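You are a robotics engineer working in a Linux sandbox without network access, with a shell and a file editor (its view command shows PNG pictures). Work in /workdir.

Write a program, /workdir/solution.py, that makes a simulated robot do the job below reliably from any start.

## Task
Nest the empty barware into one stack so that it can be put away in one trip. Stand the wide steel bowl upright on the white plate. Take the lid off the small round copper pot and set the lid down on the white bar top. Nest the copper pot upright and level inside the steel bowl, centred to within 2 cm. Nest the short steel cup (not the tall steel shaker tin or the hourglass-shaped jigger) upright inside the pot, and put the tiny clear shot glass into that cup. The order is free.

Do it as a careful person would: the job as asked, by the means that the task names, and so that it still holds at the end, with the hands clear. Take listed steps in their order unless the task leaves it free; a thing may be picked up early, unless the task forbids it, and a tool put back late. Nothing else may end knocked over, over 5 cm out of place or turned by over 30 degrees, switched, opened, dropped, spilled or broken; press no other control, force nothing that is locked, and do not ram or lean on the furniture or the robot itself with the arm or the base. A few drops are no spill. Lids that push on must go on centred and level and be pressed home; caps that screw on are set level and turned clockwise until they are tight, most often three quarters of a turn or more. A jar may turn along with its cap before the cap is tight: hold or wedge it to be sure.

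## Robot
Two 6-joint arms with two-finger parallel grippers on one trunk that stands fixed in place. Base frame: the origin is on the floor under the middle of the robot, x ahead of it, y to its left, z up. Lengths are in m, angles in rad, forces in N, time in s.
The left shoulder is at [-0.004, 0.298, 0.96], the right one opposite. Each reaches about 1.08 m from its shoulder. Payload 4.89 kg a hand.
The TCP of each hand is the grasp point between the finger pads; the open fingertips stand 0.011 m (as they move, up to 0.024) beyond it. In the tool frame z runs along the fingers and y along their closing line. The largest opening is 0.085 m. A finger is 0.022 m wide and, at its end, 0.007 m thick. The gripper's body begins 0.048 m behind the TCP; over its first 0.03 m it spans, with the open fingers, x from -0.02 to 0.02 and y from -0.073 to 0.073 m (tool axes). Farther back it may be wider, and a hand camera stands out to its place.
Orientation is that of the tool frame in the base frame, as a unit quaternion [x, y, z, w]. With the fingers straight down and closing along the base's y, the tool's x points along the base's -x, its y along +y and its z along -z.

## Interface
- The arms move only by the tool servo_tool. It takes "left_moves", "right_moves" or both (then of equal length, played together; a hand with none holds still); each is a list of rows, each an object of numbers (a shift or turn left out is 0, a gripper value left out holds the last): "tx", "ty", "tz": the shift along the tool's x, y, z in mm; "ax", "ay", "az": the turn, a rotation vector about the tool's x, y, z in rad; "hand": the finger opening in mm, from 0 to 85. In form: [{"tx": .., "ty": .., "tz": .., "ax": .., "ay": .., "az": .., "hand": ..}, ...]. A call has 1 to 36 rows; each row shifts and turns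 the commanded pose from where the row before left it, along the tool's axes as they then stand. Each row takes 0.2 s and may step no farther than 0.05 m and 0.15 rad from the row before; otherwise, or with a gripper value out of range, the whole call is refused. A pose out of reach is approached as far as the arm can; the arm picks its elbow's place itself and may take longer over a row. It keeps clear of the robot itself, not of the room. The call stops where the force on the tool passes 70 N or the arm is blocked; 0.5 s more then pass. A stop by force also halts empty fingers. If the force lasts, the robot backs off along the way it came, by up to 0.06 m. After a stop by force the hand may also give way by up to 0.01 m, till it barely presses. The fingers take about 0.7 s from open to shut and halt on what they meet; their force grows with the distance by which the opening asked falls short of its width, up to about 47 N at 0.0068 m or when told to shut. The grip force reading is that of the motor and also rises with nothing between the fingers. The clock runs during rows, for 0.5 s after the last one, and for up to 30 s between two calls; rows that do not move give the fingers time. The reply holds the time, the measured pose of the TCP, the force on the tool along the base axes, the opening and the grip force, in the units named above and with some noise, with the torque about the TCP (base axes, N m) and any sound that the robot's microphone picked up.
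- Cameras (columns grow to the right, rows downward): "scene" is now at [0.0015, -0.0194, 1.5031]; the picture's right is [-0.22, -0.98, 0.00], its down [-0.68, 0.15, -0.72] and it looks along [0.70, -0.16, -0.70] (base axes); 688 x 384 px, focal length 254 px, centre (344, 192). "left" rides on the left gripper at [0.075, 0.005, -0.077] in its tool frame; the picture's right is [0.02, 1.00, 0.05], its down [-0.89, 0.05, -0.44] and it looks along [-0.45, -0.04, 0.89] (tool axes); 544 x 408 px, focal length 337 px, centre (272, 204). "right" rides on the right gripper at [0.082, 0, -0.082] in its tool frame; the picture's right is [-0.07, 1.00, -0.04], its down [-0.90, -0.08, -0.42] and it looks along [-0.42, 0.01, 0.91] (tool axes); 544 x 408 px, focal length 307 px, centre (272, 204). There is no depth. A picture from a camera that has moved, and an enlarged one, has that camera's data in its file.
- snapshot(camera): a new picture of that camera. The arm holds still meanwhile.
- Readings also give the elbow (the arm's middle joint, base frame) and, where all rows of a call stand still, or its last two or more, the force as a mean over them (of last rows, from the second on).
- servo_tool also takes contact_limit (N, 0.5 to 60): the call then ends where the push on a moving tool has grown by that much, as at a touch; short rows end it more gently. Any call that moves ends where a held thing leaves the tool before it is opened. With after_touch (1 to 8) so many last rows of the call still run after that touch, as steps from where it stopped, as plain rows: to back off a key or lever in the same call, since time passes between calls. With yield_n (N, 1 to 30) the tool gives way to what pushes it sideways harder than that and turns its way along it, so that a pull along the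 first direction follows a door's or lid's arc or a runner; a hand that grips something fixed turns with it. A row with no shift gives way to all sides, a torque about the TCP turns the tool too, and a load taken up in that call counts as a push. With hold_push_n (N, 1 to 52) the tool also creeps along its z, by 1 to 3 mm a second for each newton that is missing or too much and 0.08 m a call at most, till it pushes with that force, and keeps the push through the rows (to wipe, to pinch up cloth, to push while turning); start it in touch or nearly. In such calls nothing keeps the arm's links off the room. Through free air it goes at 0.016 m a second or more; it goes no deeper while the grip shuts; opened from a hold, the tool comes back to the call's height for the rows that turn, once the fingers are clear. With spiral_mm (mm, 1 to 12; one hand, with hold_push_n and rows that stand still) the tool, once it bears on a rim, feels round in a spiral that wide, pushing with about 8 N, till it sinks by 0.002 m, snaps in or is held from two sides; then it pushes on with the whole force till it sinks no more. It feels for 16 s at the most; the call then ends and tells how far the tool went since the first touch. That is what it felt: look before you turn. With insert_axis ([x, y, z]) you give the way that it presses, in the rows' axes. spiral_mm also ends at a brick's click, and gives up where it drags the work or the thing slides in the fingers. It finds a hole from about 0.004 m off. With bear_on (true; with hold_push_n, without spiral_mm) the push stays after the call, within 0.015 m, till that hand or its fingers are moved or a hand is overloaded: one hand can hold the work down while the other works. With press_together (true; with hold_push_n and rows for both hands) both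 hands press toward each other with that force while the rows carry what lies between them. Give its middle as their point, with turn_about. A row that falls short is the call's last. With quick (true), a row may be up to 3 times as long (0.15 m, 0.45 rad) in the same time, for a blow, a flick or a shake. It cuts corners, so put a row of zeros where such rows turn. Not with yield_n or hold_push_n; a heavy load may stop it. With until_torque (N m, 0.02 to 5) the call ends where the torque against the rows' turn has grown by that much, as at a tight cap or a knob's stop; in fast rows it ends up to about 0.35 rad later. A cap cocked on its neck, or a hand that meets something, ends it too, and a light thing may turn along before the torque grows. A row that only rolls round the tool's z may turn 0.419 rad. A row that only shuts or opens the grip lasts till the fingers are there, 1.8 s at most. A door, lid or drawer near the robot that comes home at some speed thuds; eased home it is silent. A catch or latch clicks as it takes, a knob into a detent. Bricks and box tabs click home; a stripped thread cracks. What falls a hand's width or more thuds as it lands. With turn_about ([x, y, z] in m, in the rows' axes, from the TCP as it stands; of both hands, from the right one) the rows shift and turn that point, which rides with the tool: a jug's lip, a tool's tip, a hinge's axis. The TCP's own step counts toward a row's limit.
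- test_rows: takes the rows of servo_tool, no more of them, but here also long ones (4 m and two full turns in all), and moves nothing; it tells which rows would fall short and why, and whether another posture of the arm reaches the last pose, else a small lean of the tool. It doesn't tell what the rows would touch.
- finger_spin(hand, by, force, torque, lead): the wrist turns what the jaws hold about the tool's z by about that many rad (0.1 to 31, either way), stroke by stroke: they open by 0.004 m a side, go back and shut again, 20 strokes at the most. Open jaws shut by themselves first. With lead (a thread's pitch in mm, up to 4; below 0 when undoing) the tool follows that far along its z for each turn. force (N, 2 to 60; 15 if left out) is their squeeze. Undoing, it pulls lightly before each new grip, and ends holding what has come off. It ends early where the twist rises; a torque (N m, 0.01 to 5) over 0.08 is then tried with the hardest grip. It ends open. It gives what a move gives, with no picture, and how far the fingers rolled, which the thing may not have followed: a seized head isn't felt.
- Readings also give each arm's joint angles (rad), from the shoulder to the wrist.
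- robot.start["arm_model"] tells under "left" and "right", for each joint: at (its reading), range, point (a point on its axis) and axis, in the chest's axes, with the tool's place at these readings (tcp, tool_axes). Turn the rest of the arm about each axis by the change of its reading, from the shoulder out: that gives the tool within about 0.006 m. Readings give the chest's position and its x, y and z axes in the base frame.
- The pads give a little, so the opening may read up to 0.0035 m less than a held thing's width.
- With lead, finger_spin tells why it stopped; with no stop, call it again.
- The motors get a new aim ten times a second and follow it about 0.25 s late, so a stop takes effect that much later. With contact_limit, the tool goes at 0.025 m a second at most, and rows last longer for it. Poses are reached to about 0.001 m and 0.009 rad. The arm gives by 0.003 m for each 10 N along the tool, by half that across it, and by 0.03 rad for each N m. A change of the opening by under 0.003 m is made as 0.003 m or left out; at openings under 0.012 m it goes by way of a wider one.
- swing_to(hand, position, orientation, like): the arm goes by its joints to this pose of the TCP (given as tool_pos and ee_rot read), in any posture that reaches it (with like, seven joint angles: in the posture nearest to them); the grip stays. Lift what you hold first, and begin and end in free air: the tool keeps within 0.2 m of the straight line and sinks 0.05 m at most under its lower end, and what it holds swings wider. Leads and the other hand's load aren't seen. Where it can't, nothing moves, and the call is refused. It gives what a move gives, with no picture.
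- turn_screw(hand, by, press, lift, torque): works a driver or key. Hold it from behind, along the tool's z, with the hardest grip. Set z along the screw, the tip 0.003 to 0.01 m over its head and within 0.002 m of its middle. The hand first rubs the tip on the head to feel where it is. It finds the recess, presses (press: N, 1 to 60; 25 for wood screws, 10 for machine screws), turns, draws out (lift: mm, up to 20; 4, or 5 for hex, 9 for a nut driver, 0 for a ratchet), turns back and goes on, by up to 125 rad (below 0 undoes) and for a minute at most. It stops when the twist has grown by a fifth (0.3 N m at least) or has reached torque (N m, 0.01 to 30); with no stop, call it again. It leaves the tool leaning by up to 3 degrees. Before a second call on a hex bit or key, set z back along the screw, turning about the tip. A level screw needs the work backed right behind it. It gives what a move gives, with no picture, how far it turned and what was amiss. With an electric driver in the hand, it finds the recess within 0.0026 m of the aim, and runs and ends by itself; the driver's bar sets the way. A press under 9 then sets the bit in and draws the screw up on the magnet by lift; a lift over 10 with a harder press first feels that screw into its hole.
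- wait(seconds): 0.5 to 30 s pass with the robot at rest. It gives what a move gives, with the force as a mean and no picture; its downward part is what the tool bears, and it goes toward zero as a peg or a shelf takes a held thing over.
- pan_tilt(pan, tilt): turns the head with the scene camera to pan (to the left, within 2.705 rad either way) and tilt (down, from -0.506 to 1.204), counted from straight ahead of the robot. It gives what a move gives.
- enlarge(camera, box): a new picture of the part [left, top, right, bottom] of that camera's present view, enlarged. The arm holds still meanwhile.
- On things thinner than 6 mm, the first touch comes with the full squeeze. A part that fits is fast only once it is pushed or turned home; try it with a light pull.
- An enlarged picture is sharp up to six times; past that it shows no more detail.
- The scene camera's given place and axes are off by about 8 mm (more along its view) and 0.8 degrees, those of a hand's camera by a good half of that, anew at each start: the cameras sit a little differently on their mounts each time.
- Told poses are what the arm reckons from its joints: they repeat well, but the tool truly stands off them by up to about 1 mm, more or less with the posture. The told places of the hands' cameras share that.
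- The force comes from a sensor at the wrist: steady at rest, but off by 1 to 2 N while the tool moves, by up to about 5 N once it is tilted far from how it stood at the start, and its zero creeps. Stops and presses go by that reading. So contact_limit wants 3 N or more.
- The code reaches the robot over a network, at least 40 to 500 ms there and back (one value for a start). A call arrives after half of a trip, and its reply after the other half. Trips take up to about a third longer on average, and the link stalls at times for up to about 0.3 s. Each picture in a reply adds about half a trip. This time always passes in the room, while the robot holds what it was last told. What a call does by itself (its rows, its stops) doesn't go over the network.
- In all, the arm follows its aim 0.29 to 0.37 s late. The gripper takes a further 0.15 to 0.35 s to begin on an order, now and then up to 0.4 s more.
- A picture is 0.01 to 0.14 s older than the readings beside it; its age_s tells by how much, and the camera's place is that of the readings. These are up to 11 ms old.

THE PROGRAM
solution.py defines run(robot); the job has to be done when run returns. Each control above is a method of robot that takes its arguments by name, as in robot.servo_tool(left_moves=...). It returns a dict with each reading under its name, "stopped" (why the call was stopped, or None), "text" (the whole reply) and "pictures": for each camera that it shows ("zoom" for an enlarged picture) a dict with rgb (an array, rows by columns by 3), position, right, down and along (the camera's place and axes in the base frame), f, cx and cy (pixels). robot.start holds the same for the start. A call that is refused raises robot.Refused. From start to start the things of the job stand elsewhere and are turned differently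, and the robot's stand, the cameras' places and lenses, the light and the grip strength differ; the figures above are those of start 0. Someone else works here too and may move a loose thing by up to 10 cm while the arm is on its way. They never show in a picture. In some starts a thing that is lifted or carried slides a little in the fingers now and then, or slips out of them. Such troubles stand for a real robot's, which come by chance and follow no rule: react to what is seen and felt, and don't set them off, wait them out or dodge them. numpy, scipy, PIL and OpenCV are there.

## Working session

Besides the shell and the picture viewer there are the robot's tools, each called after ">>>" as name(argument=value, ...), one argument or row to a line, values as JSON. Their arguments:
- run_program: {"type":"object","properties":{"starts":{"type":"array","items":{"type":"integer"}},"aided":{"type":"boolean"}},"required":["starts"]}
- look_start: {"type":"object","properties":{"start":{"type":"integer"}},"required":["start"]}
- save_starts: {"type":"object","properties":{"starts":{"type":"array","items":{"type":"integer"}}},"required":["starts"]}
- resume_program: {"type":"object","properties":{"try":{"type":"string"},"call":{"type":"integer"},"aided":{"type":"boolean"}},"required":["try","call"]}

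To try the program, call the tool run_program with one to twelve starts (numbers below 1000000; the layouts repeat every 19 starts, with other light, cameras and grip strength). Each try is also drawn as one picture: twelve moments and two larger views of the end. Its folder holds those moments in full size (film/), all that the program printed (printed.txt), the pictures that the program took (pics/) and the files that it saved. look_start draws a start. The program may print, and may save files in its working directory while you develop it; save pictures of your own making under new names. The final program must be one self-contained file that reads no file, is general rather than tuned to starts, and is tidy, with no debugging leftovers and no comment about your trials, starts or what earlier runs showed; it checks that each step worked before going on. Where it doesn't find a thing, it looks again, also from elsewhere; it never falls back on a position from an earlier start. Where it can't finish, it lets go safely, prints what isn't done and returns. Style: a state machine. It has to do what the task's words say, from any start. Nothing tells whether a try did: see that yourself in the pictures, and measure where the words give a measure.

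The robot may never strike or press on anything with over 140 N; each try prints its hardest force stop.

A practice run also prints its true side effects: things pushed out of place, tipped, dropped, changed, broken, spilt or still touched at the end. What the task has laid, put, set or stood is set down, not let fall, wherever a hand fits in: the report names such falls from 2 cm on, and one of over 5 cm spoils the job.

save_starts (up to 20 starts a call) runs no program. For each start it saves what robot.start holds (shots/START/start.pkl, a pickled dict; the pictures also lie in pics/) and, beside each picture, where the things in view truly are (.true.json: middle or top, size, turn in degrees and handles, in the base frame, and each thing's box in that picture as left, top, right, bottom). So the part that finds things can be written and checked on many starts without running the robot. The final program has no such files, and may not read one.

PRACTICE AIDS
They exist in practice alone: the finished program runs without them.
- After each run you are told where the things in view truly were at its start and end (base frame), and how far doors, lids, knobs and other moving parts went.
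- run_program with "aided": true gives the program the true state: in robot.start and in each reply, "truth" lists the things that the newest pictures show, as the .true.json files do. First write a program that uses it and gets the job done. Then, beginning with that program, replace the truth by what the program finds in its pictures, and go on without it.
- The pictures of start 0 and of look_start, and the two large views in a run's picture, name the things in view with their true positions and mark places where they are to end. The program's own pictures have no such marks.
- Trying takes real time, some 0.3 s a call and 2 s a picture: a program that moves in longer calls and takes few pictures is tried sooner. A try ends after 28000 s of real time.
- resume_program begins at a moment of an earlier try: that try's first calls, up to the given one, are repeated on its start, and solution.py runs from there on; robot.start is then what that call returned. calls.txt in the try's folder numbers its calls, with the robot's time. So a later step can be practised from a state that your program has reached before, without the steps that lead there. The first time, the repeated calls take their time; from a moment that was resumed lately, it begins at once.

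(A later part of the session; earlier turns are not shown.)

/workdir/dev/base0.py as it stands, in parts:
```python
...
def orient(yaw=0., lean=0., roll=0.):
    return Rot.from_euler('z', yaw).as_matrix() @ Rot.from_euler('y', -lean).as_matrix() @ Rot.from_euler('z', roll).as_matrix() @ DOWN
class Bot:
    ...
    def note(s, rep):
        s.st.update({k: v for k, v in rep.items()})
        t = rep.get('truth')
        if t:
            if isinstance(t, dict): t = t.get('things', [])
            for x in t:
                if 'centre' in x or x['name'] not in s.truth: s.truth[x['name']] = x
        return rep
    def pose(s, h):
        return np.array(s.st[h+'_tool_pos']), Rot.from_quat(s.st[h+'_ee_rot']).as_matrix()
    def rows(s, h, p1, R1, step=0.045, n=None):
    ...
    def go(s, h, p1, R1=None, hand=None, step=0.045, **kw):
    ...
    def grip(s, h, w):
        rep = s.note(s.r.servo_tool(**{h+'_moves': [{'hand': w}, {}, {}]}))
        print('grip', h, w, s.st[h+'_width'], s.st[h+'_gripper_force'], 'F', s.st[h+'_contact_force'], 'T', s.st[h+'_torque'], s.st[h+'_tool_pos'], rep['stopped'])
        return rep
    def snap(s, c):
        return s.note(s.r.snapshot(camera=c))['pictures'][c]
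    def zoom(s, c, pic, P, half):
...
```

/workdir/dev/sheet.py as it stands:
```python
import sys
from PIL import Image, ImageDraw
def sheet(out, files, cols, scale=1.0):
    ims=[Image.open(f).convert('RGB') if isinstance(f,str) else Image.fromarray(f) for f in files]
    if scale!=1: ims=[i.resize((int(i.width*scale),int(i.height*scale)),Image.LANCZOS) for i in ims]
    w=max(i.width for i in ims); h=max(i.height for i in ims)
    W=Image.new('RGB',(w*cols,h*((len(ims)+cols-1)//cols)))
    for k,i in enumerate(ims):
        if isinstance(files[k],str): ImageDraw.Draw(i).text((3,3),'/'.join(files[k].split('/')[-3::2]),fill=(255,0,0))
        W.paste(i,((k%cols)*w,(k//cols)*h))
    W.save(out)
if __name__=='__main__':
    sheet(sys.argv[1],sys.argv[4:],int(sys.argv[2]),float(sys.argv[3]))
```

```bash
cd /workdir; grep -E "^(go|grip|STOP|    \{|sound)" runs/004_start2/printed.txt | sed -E "s/rot \[[^]]*\]//; s/'size': \[[^]]*\], //" | sed -n '8,48p'; P=runs/004_start2/pics; F=$(ls $P/*.png ); echo $F | tr ' ' '\n' | xargs -n1 basename | tr '\n' ' '; python3 dev/sheet.py pics/a.png 2 1 $(ls $P/*zoom.png | tail -n 9 | head -8)
```

```text
go right [ 0.565 -0.3    1.108] err [-0.2  0.6  0.3]  F [-0.2, -0.3, 0.9] T [0.03, -0.03, 0.01] w 0.0248 0.0 t 130.0
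go right [ 0.565 -0.3    1.008] err [ 0.4 -0.4 -0.4]  F [0.1, -0.1, 0.6] T [0.01, 0.01, 0.01] w 0.0248 0.0 t 131.5
grip right 0 0.0053 56.2 F [0.3, -0.3, 1.2] T [0.21, -0.07, -0.04] [0.5656, -0.3004, 1.0081] None
go right [ 0.565 -0.3    1.038] err [ 0.   0.2 -0.5]  F [0.0, -0.3, -1.2] T [-0.01, 0.01, -0.02] w 0.0053 56.5 t 135.5
    {'name': 'steel julep cup', 'centre': [0.566, -0.261, 0.981], 'yaw': -110.0, 'tilt': 1, 'foot_top_z': [0.926, 1.036]}
go right [ 0.565 -0.3    1.138] err [-0.3  0.1 -0.3]  F [0.5, 0.4, -1.1] T [-0.12, 0.07, -0.02] w 0.0053 56.3 t 137.4
go right [0.614 0.002 1.138] err [-0.7 -1.2  0.7]  F [0.2, 0.2, -0.8] T [-0.09, 0.03, 0.01] w 0.0053 56.6 t 140.6
    {'name': 'steel julep cup', 'centre': [0.614, 0.039, 1.082], 'yaw': -109.0, 'tilt': 1, 'foot_top_z': [1.028, 1.137]}
go right [0.614 0.002 1.048] err [ 0.2  1.  -0.4]  F [-0.4, -0.4, -1.3] T [0.0, -0.05, 0.0] w 0.0053 57.4 t 143.3
STOP stopped in row 15 (right hand): the force on the tool changed by as much as was asked; the commanded pose now lies on the row's line, as far along as the tool got
go right [0.614 0.002 1.008] err [ 0.5 -0.9 15.5]  F [-0.2, -0.4, 1.3] T [0.04, -0.04, -0.02] w 0.0053 56.4 t 147.1
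    {'name': 'steel julep cup', 'centre': [0.615, 0.04, 0.967], 'yaw': -110.0, 'tilt': 1, 'foot_top_z': [0.912, 1.022]}
grip right 25 0.0248 0.1 F [-0.4, 0.1, 1.1] T [-0.01, -0.04, -0.01] [0.6145, 0.0011, 1.0235] None
go right [0.614 0.002 1.158] err [-0.5  0.2  0.7]  F [0.3, 0.1, 0.0] T [-0.03, 0.04, -0.01] w 0.0248 0.0 t 150.9
    {'name': 'steel julep cup', 'centre': [0.615, 0.04, 0.966], 'yaw': -110.0, 'tilt': 0, 'foot_top_z': [0.912, 1.02]}
    {'name': 'copper pot', 'centre': [0.614, 0.041, 0.944], 'yaw': -14.0, 'tilt': 0, 'foot_top_z': [0.908, 0.98]}
go right [ 0.5  -0.35  1.35] err [ 0.4  1.2 -0.3]  F [0.0, 0.2, 0.2] T [-0.01, 0.01, 0.01] w 0.0248 0.1 t 155.0
go left [0.58  0.245 1.048] err [ 0.1 -0.5  0.4]  F [-0.1, 0.0, 0.0] T [0.0, -0.01, 0.01] w 0.0099 0.1 t 157.5
go left [0.58  0.245 0.958] err [ 0.4 -0.2 -0.4]  F [-0.2, -0.5, 1.4] T [0.11, 0.08, 0.01] w 0.0097 0.1 t 162.2
grip left 20 0.0191 0.1 F [-0.3, -0.3, 2.9] T [0.08, 0.1, 0.0] [0.5804, 0.2448, 0.9577] None
    {'name': 'shot glass', 'centre': [0.58, 0.244, 0.928], 'yaw': 26.0, 'tilt': 0, 'foot_top_z': [0.898, 0.958]}
grip left 24 0.0228 0.1 F [-0.1, -0.5, 3.2] T [0.09, 0.09, 0.0] [0.5803, 0.2448, 0.9578] None
    {'name': 'shot glass', 'centre': [0.58, 0.244, 0.928], 'yaw': 26.0, 'tilt': 0, 'foot_top_z': [0.898, 0.958]}
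grip left 28 0.0276 0.0 F [0.2, -0.6, 2.7] T [0.12, 0.13, 0.01] [0.5804, 0.2447, 0.9577] None
    {'name': 'shot glass', 'centre': [0.58, 0.244, 0.928], 'yaw': 26.0, 'tilt': 0, 'foot_top_z': [0.898, 0.958]}
grip left 32 0.0299 0.1 F [0.7, -0.8, 2.4] T [0.12, 0.13, 0.0] [0.5804, 0.2447, 0.9576] None
    {'name': 'shot glass', 'centre': [0.58, 0.244, 0.928], 'yaw': 26.0, 'tilt': 0, 'foot_top_z': [0.898, 0.958]}
grip left 40 0.0313 0.0 F [0.4, -0.6, 3.1] T [0.18, 0.08, 0.0] [0.5804, 0.2445, 0.9577] None
    {'name': 'shot glass', 'centre': [0.58, 0.244, 0.928], 'yaw': 26.0, 'tilt': 0, 'foot_top_z': [0.898, 0.958]}
go left [0.58  0.245 0.978] err [-0.1  0.  -1. ]  F [0.3, 0.4, -1.0] T [-0.04, 0.04, -0.03] w 0.0313 0.1 t 178.2
    {'name': 'shot glass', 'centre': [0.58, 0.245, 0.948], 'yaw': 27.0, 'tilt': 0, 'foot_top_z': [0.917, 0.978]}
STOP stopped in row 12 (left hand): the force on the tool changed by as much as was asked; the commanded pose now lies on the row's line, as far along as the tool got
go left [0.58  0.245 0.948] err [ 0.4  0.2 10. ]  F [-0.2, -0.6, 0.3] T [0.07, -0.02, 0.01] w 0.0315 0.0 t 182.4
grip left 13 0.0131 0.0 F [0.0, -0.5, 0.0] T [0.08, 0.03, 0.0] [0.5804, 0.2452, 0.9581] None
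go left [0.58  0.245 1.048] err [-0.8  0.2 -0.4]  F [-0.2, -0.4, -1.7] T [0.07, -0.02, -0.02] w 0.0131 0.0 t 185.9
    {'name': 'shot glass', 'centre': [0.579, 0.245, 1.017], 'yaw': 26.0, 'tilt': 1, 'foot_top_z': [0.987, 1.048]}
grip left 65 0.0651 0.1 F [-0.5, -0.5, -0.5] T [0.07, -0.06, -0.01] [0.5793, 0.2452, 1.0478] None
go left [0.579 0.245 0.968] err [-0.2  0.   0. ]  F [0.2, -0.4, 0.1] T [0.06, 0.05, 0.01] w 0.0651 0.0 t 189.8
grip left 43 0.0432 0.0 F [0.0, -0.2, -0.3] T [0.03, 0.0, 0.01] [0.5789, 0.2451, 0.9681] None
    {'name': 'shot glass', 'centre': [0.578, 0.209, 0.928], 'yaw': 22.0, 'tilt': 0, 'foot_top_z': [0.898, 0.958]}
go left [0.579 0.245 1.118] err [-0.2  0.1 -0.3]  F [-0.3, -0.4, -0.6] T [0.07, -0.02, -0.01] w 0.0432 0.1 t 193.5
087_zoom.png 088_scene.png 091_scene.png 093_zoom.png 095_zoom.png 098_zoom.png 100_zoom.png 103_zoom.png 106_scene.png 109_right.png 113_right.png 116_zoom.png 120_right.png 123_right.png 135_left.png 137_left.png 138_zoom.png 143_left.png 148_left.png 151_left.png 153_left.png 154_zoom.png 158_left.png 160_left.png 161_zoom.png 
```

View /workdir/pics/a.png

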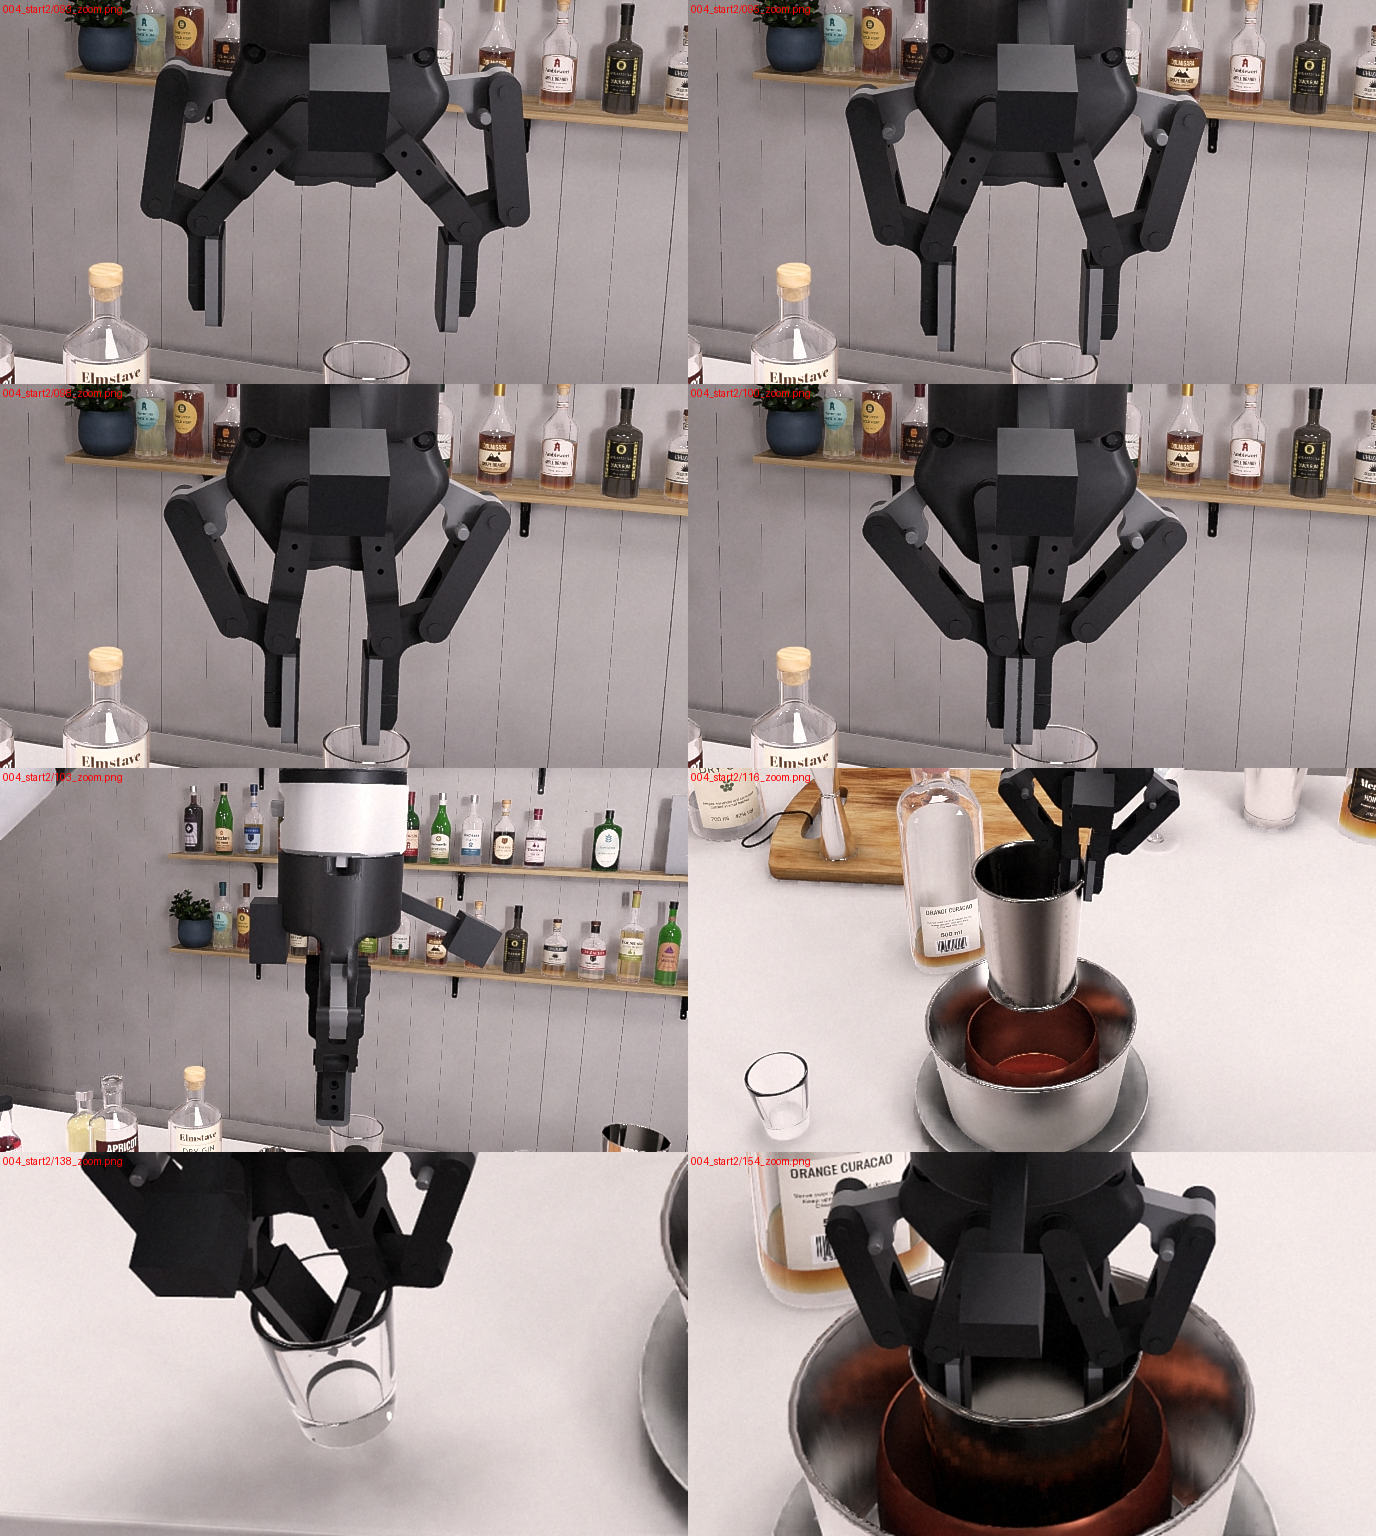

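```bash
cd /workdir && grep -E " 15[0-9]\.. s" runs/004_start2/calls.txt; cat dev/base0.py > solution.py && cat >> solution.py <<'EOF'
def run(robot):
    b = Bot(robot)
    sc = b.snap('scene')
    zt = 0.898
    def C(n): return np.array(b.truth[n]['centre'][:2]+[zt])
    def tr(*ns):
        for n in ns: print('   ', b.truth[n])
    h='left'; c=C('shot glass'); cup=C('steel julep cup')
    R=Rot.from_euler('x',-0.08).as_matrix()@orient()
    off=np.array([0,0.0245,0.06+0.011])
    b.go(h, c+off+[0,0,0.08], R, hand=14); b.snap(h); b.go(h, c+off, R, step=0.005, contact_limit=4); b.snap(h); tr('shot glass')
    b.grip(h,0); tr('shot glass'); b.go(h, c+off+[0,0,0.03], R, step=0.01); p=b.snap(h); b.zoom(h,p,c+[0,0,0.08],0.04); tr('shot glass')
    b.go(h, c+off+[0,0,0.14], R); off[1]-=0.007
    R=Rot.from_euler('x',-0.02).as_matrix()@orient()
    b.go(h, cup+off+[0,0,0.14], R); b.snap(h); tr('shot glass')
    b.go(h, cup+off+[0,0,0.01], R, step=0.004, contact_limit=3); b.snap(h); b.zoom('scene', sc, cup+[0,0,0.12], 0.07); tr('shot glass','steel julep cup')
    print(b.grip(h,12)['text'][-300:]); tr('shot glass','steel julep cup'); b.go(h, cup+off+[0,0,0.12], R, step=0.01); b.snap(h); tr('shot glass','steel julep cup')
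    b.go(h, cup+[0.08,0,0.25], orient()); p=b.snap(h); b.zoom(h,p,cup+[0,0,0.1],0.06)
    b.go(h, cup+[0.02,0,0.25], orient()); p=b.snap(h); b.zoom(h,p,cup+[0,0,0.1],0.06)
EOF
```

```text
101 150.9 s servo_tool
102 151.2 s snapshot
103 155.0 s servo_tool
104 157.5 s servo_tool
```

>>> resume_program(
  try="004_start2",
  call=103,
  aided=true,
)

```text
start 2: the program ran to its end; ended at 188 s after 24 calls; force stops 0; side effects: none; picture: runs/005_start2/film.png
truly, at the start (base frame, m): steel ice bowl middle [0.827, -0.412, 0.943], turned 119.0 degrees; side plate middle [0.615, 0.041, 0.908], turned 92.0 degrees; copper lid middle [0.694, 0.426, 0.98], turned -13.0 degrees; white bar top top [0.892, -0.089, 0.898], turned -93.0 degrees; copper pot middle [0.694, 0.426, 0.934], turned -13.0 degrees; steel julep cup middle [0.565, -0.261, 0.952], turned -108.0 degrees; shot glass middle [0.58, 0.245, 0.928], turned 27.0 degrees
truly, at the end (base frame, m): steel ice bowl middle [0.615, 0.041, 0.95], turned 123.0 degrees; side plate middle [0.615, 0.041, 0.908], turned 92.0 degrees; copper lid middle [0.694, 0.586, 0.913], turned -14.0 degrees; white bar top top [0.892, -0.089, 0.898], turned -93.0 degrees; copper pot middle [0.614, 0.041, 0.944], turned -14.0 degrees; steel julep cup middle [0.616, 0.045, 0.966], turned -109.0 degrees; shot glass middle [0.624, 0.046, 0.946], turned 69.0 degrees; orange curacao bottle cap middle [0.82, 0.14, 1.14], turned 110.0 degrees; orange curacao bottle middle [0.82, 0.14, 1.021], turned 110.0 degrees
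06 57.3 t 168.8
go left [0.615  0.0575 1.109 ] err [-0.8 -0.9 -0.1] rot [0. 0. 0.] F [0.0, 0.1, -1.3] T [-0.01, 0.02, 0.0] w 0.006 57.9 t 170.7
    {'name': 'shot glass', 'centre': [0.613, 0.038, 1.066], 'size': [0.05, 0.049, 0.06], 'yaw': 27.0, 'tilt': 5, 'foot_top_z': [1.033, 1.099]}
STOP stopped in row 29 (left hand): the force on the tool changed by as much as was asked; the commanded pose now lies on the row's line, as far along as the tool got
go left [0.615  0.0575 0.979 ] err [-0.9  0.1 26.8] rot [ 0.    -0.002  0.   ] F [0.1, -0.6, 0.6] T [0.1, 0.02, 0.0] w 0.006 57.9 t 177.7
zoom [297, 193, 363, 242] ['zoom'] (384, 688, 3) 2147.6 453.7 -7.8 None
    {'name': 'shot glass', 'centre': [0.613, 0.039, 0.963], 'size': [0.05, 0.049, 0.06], 'yaw': 27.0, 'tilt': 6, 'foot_top_z': [0.93, 0.996]}
    {'name': 'steel julep cup', 'centre': [0.615, 0.04, 0.966], 'size': [0.083, 0.083, 0.108], 'yaw': -110.0, 'tilt': 0, 'foot_top_z': [0.912, 1.02]}
grip left 12 0.012 0.0 F [-0.2, -0.2, -0.1] T [0.03, -0.02, -0.01] [0.6141, 0.0576, 1.0058] None
int angles: [-0.147, -0.017, 0.0, 1.033, 1.016, 1.571, -0.147]
right_elbow: [0.0541, -0.412, 1.3848]
left joints allow a turn about the tool's z of: [3.316, -2.618]
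chest position: [0.0001, 0.0001, 0.9601]
chest axes: [[1.0, 0.0, 0.0], [0.0, 1.0, 0.0], [0.0, 0.0, 1.0]]
head pan, tilt: [0.002, 0.599]
    {'name': 'shot glass', 'centre': [0.624, 0.046, 0.946], 'size': [0.05, 0.049, 0.06], 'yaw': 69.0, 'tilt': 0, 'foot_top_z': [0.916, 0.976]}
    {'name': 'steel julep cup', 'centre': [0.616, 0.045, 0.966], 'size': [0.083, 0.083, 0.108], 'yaw': -109.0, 'tilt': 0, 'foot_top_z': [0.912, 1.02]}
go left [0.615  0.0575 1.089 ] err [-0.1  0.4 -0.5] rot [-0.002  0.     0.   ] F [0.4, -0.5, -0.8] T [0.08, 0.07, -0.02] w 0.012 0.1 t 183.2
    {'name': 'shot glass', 'centre': [0.624, 0.046, 0.946], 'size': [0.05, 0.049, 0.06], 'yaw': 69.0, 'tilt': 0, 'foot_top_z': [0.916, 0.976]}
    {'name': 'steel julep cup', 'centre': [0.616, 0.045, 0.966], 'size': [0.083, 0.083, 0.108], 'yaw': -109.0, 'tilt': 0, 'foot_top_z': [0.912, 1.02]}
go left [0.695 0.04  1.148] err [-0.3 -1.3  0.2] rot [-0.002  0.     0.   ] F [-0.2, -0.1, -0.1] T [0.01, -0.02, -0.01] w 0.012 0.0 t 185.1
zoom [172, 21, 383, 179] ['zoom'] (408, 544, 3) 732.8 257.8 472.1 None
go left [0.635 0.04  1.148] err [ 0.6  1.1 -0.3] rot [0.008 0.002 0.002] F [-0.3, -0.6, -0.1] T [0.1, -0.04, 0.0] w 0.012 0.1 t 187.3
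zoom [180, 104, 372, 248] ['zoom'] (408, 544, 3) 805.4 260.7 283.3 None
```

```bash
cd /workdir; grep -E "^(go|grip|STOP|    \{|sound)" runs/005_start2/printed.txt | sed -E "s/rot \[[^]]*\]//; s/'size': \[[^]]*\], //" | head -9; P=runs/005_start2/pics; python3 dev/sheet.py pics/a.png 4 0.7 $(ls $P/*.png | tail -n 12)
```

```text
go left [0.58   0.2695 1.049 ] err [ 0.3  0.2 -0.5]  F [0.1, 0.2, 0.0] T [-0.03, 0.02, -0.01] w 0.014 0.1 t 158.1
go left [0.58   0.2695 0.969 ] err [ 0.1 -0.8 -0.3]  F [0.1, 0.2, 0.1] T [-0.03, 0.03, 0.0] w 0.014 0.0 t 162.7
    {'name': 'shot glass', 'centre': [0.58, 0.245, 0.928], 'yaw': 27.0, 'tilt': 0, 'foot_top_z': [0.898, 0.958]}
grip left 0 0.006 57.7 F [0.2, -0.8, 2.5] T [-0.2, 0.02, -0.02] [0.5803, 0.2686, 0.9699] None
    {'name': 'shot glass', 'centre': [0.58, 0.247, 0.928], 'yaw': 27.0, 'tilt': 1, 'foot_top_z': [0.898, 0.959]}
go left [0.58   0.2695 0.999 ] err [-0.7  0.  -1. ]  F [0.3, 0.0, -1.9] T [0.0, 0.05, -0.02] w 0.006 57.7 t 166.5
    {'name': 'shot glass', 'centre': [0.579, 0.249, 0.956], 'yaw': 27.0, 'tilt': 2, 'foot_top_z': [0.925, 0.987]}
go left [0.58   0.2695 1.109 ] err [ 0.   0.8 -0.5]  F [0.5, 0.0, -1.6] T [0.0, 0.08, -0.03] w 0.006 57.3 t 168.8
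go left [0.615  0.0575 1.109 ] err [-0.8 -0.9 -0.1]  F [0.0, 0.1, -1.3] T [-0.01, 0.02, 0.0] w 0.006 57.9 t 170.7
```

View /workdir/pics/a.png

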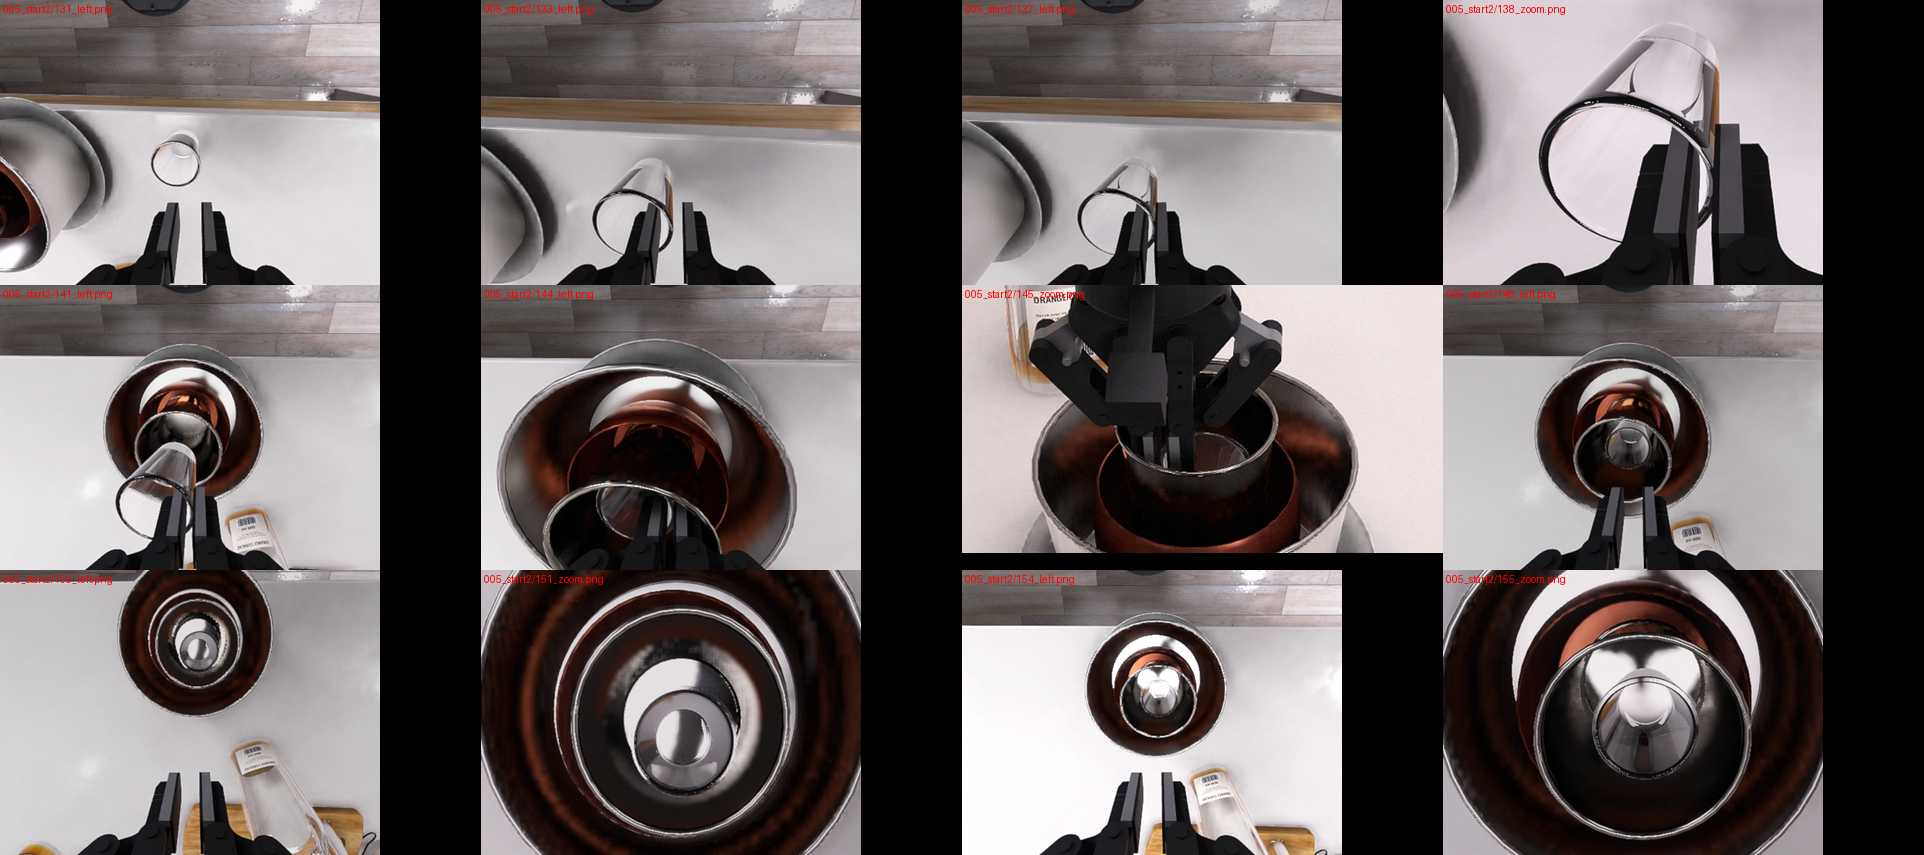

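```bash
cd /workdir && cat > dev/kin.py <<'EOF'
import numpy as np
from scipy.spatial.transform import Rotation as Rot
UP = np.array([0., 0., 1.])
def unit(v):
    return v / np.maximum(np.linalg.norm(v, axis=-1, keepdims=True), 1e-12)
class Kin:
    def __init__(s, model, chest):
        pt = np.array(model['point']) + chest
        ax = np.array(model['axis']); tcp = np.array(model['tcp']) + chest
        s.base = pt[0]; n = ax[1]
        flat = lambda v: np.linalg.norm(v - (v@n)*n)
        s.upper, s.fore = flat(pt[3]-pt[1]), flat(pt[4]-pt[3])
        s.side_upper, s.side_fore, s.side_wrist = [(pt[i]-pt[0])@n for i in (1, 4, 5)]
        s.wrist = abs((pt[6]-pt[5])@ax[5]); s.tool = abs((tcp-pt[5])@ax[6])
    def solve(s, p, R):
        z = R[..., 2]
        w = p - s.tool*z
        d = w - s.base
        rho = np.hypot(d[..., 0], d[..., 1])
        head = np.arctan2(d[..., 1], d[..., 0]) - np.arcsin(np.clip(s.side_wrist/rho, -1, 1))
        u = np.stack([np.cos(head), np.sin(head), 0*head], -1); n = np.cross(UP, u)
        a5 = unit(np.cross(z, n))
        w1 = w - s.wrist*a5
        r, h = ((w1-s.base)*u).sum(-1), w1[..., 2]-s.base[2]
        span = np.hypot(r, h)
        ang = np.arctan2(h, r) + np.arccos(np.clip((s.upper**2+span**2-s.fore**2)/(2*s.upper*span), -1, 1))
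        elbow = s.base + s.upper*(np.cos(ang)[..., None]*u + np.sin(ang)[..., None]*UP) + s.side_fore*n
        roll = np.arctan2((R[..., 1]*a5).sum(-1), -(R[..., 0]*a5).sum(-1))
        return dict(slack=s.upper+s.fore-span, roll=roll, elbow=elbow, head=head)
if __name__ == '__main__':
    import pickle
    from base0 import orient
    d = pickle.load(open('/workdir/shots/0/start.pkl','rb'))
    for h, sg in (('left',1),('right',-1)):
        k = Kin(d['arm_model'][h], np.array(d['chest position'])); print(vars(k))
        print(k.solve(np.array(d[h+'_tool_pos']), Rot.from_quat(d[h+'_ee_rot']).as_matrix()), d[h+'_elbow'], d[h+'_joint angles'])
        if h=='left': print('limit', k.solve(np.array([0.5024, 0.0653, 1.3999]), orient()))
        else: print('limit', k.solve(np.array([0.827-.0022,-0.412,1.25-.038]), orient()))
        for p,l,r in [((.45,.38,1.40),.15,0),((.70,.55,1.34),.25,-1.57),((.70,.19,1.34),.35,1.57),((.84,.35,1.33),.6,2.6),((.62,.17,1.33),.1,0)]:
            print(p,l,r,k.solve(np.array(p)*[1,sg,1], orient(0,l,r*sg)), orient(0,l,r*sg)[:,0])
EOF
cd dev && python3 kin.py
```

```text
{'base': array([0.0599, 0.4199, 0.9598]), 'upper': np.float64(0.4250057412805946), 'fore': np.float64(0.39193431683843405), 'side_upper': np.float64(-0.13799351999999995), 'side_fore': np.float64(-0.007012319999999975), 'side_wrist': np.float64(-0.13404635999999998), 'wrist': np.float64(0.09997783), 'tool': np.float64(0.24203034)}
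{'slack': np.float64(0.15420792320710597), 'roll': np.float64(-0.48254726552642363), 'elbow': array([0.0244, 0.4306, 1.3832]), 'head': np.float64(-0.48254808762963197)} [0.0239, 0.4309, 1.3831] [0.482, -0.087, 0.0, 1.251, 1.166, 1.571, 0.482]
limit {'slack': np.float64(-0.0008036528906174567), 'roll': np.float64(-0.4369164055880882), 'elbow': array([0.2693, 0.3144, 1.3143]), 'head': np.float64(-0.4369164055880882)}
(0.45, 0.38, 1.4) 0.15 0 {'slack': np.float64(0.11283513830136327), 'roll': np.float64(0.27067175209936256), 'elbow': array([-0.0091,  0.3933,  1.3784]), 'head': np.float64(0.2735952887140235)} [-0.9888  0.     -0.1494]
(0.7, 0.55, 1.34) 0.25 -1.57 {'slack': np.float64(0.05338408210453316), 'roll': np.float64(2.005753138224516), 'elbow': array([0.1887, 0.474 , 1.3612]), 'head': np.float64(0.4479600733299148)} [-0.0008  1.     -0.0002]
(0.7, 0.19, 1.34) 0.35 1.57 {'slack': np.float64(0.06018061203307601), 'roll': np.float64(-1.7271262952573139), 'elbow': array([0.1986, 0.3894, 1.3604]), 'head': np.float64(-0.16708509809609337)} [-0.0007 -1.     -0.0003]
(0.84, 0.35, 1.33) 0.6 2.6 {'slack': np.float64(0.0639559550030192), 'roll': np.float64(-2.5170403151556413), 'elbow': array([0.2401, 0.431 , 1.3446]), 'head': np.float64(0.10040873071551837)} [ 0.7072 -0.5155  0.4838]
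(0.62, 0.17, 1.33) 0.1 0 {'slack': np.float64(0.04980060981214207), 'roll': np.float64(-0.20663500052716918), 'elbow': array([0.1947, 0.3843, 1.3614]), 'head': np.float64(-0.2076430030683091)} [-0.995   0.     -0.0998]
{'base': array([ 0.0599, -0.4201,  0.9598]), 'upper': np.float64(0.42498308698498727), 'fore': np.float64(0.3920354289621275), 'side_upper': np.float64(0.13802987999999997), 'side_fore': np.float64(0.00696359999999998), 'side_wrist': np.float64(0.13404801999999996), 'wrist': np.float64(0.10004961000000002), 'tool': np.float64(0.24200581999999998)}
{'slack': np.float64(0.20805231753977704), 'roll': np.float64(0.09615788107716378), 'elbow': array([-0.0498, -0.4237,  1.3704]), 'head': np.float64(0.09615788107716378)} [-0.0501, -0.424, 1.3711] [0.096, -0.26, 0.0, 1.463, 1.201, 1.571, 0.096]
limit {'slack': np.float64(-0.0019577527621651436), 'roll': np.float64(-0.165559552501717), 'elbow': array([ 0.3953, -0.4691,  1.2163]), 'head': np.float64(-0.165559552501717)}
(0.45, 0.38, 1.4) 0.15 0 {'slack': np.float64(0.11296260982604167), 'roll': np.float64(-0.2700958124244926), 'elbow': array([-0.0093, -0.3935,  1.3783]), 'head': np.float64(-0.27301375608421374)} [-0.9888  0.     -0.1494]
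(0.7, 0.55, 1.34) 0.25 -1.57 {'slack': np.float64(0.05356435406677884), 'roll': np.float64(-2.005446474819536), 'elbow': array([ 0.1885, -0.4741,  1.3613]), 'head': np.float64(-0.44764720257342494)} [-0.0008 -1.     -0.0002]
(0.7, 0.19, 1.34) 0.35 1.57 {'slack': np.float64(0.0602821264984974), 'roll': np.float64(1.7274376746997993), 'elbow': array([ 0.1985, -0.3896,  1.3605]), 'head': np.float64(0.16741549392954144)} [-0.0007  1.     -0.0003]
(0.84, 0.35, 1.33) 0.6 2.6 {'slack': np.float64(0.06409318755460403), 'roll': np.float64(2.51730016172138), 'elbow': array([ 0.2399, -0.4312,  1.3447]), 'head': np.float64(-0.10009489871461179)} [0.7072 0.5155 0.4838]
(0.62, 0.17, 1.33) 0.1 0 {'slack': np.float64(0.04989246885990117), 'roll': np.float64(0.20696946412602243), 'elbow': array([ 0.1945, -0.3846,  1.3614]), 'head': np.float64(0.20797900337085748)} [-0.995   0.     -0.0998]
```

```bash
cd /workdir && cat dev/base0.py > solution.py && cat >> solution.py <<'EOF'
def run(robot):
    b = Bot(robot); log=[]
    def both(p,l,r):
        tg={h:(np.array(p)*[1,sg,1], orient(0,l,r*sg)) for h,sg in (('left',1),('right',-1))}
        n=max(len(b.rows(h,*tg[h])) for h in tg)
        rep=b.note(robot.servo_tool(**{h+'_moves':b.rows(h,*tg[h],n=n)+[{}] for h in tg}))
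        if rep['stopped']: print(rep['stopped'])
    def keep(c,pic):
        log.append(dict(cam=c,pic=pic,pose=None if c=='scene' else b.pose(c)))
    both((.45,.38,1.42),.15,0)
    b.note(robot.pan_tilt(pan=0,tilt=0.55))
    sc=b.snap('scene'); keep('scene',sc); f=sc['f']
    for u in (-0.48,0.48):
        hw=0.6*f; hh=hw*384/688; u0=np.clip(344+u*f,hw,688-hw)
        keep('scene',b.note(robot.enlarge(camera='scene',box=[int(u0-hw),int(192-hh),int(u0+hw),int(192+hh)]))['pictures']['zoom'])
    for h in ('left','right'): keep(h,b.snap(h))
    for v in [((.70,.55,1.34),.25,-1.57),((.62,.17,1.33),.1,0),((.70,.19,1.34),.35,1.57),((.84,.35,1.33),.6,2.6)]:
        both(*v)
        for h in ('left','right'): keep(h,b.snap(h))
    pickle.dump(dict(log=log,truth=b.truth,model=robot.start['arm_model']),open('survey.pkl','wb'))
EOF
```

```text
(no output)
```

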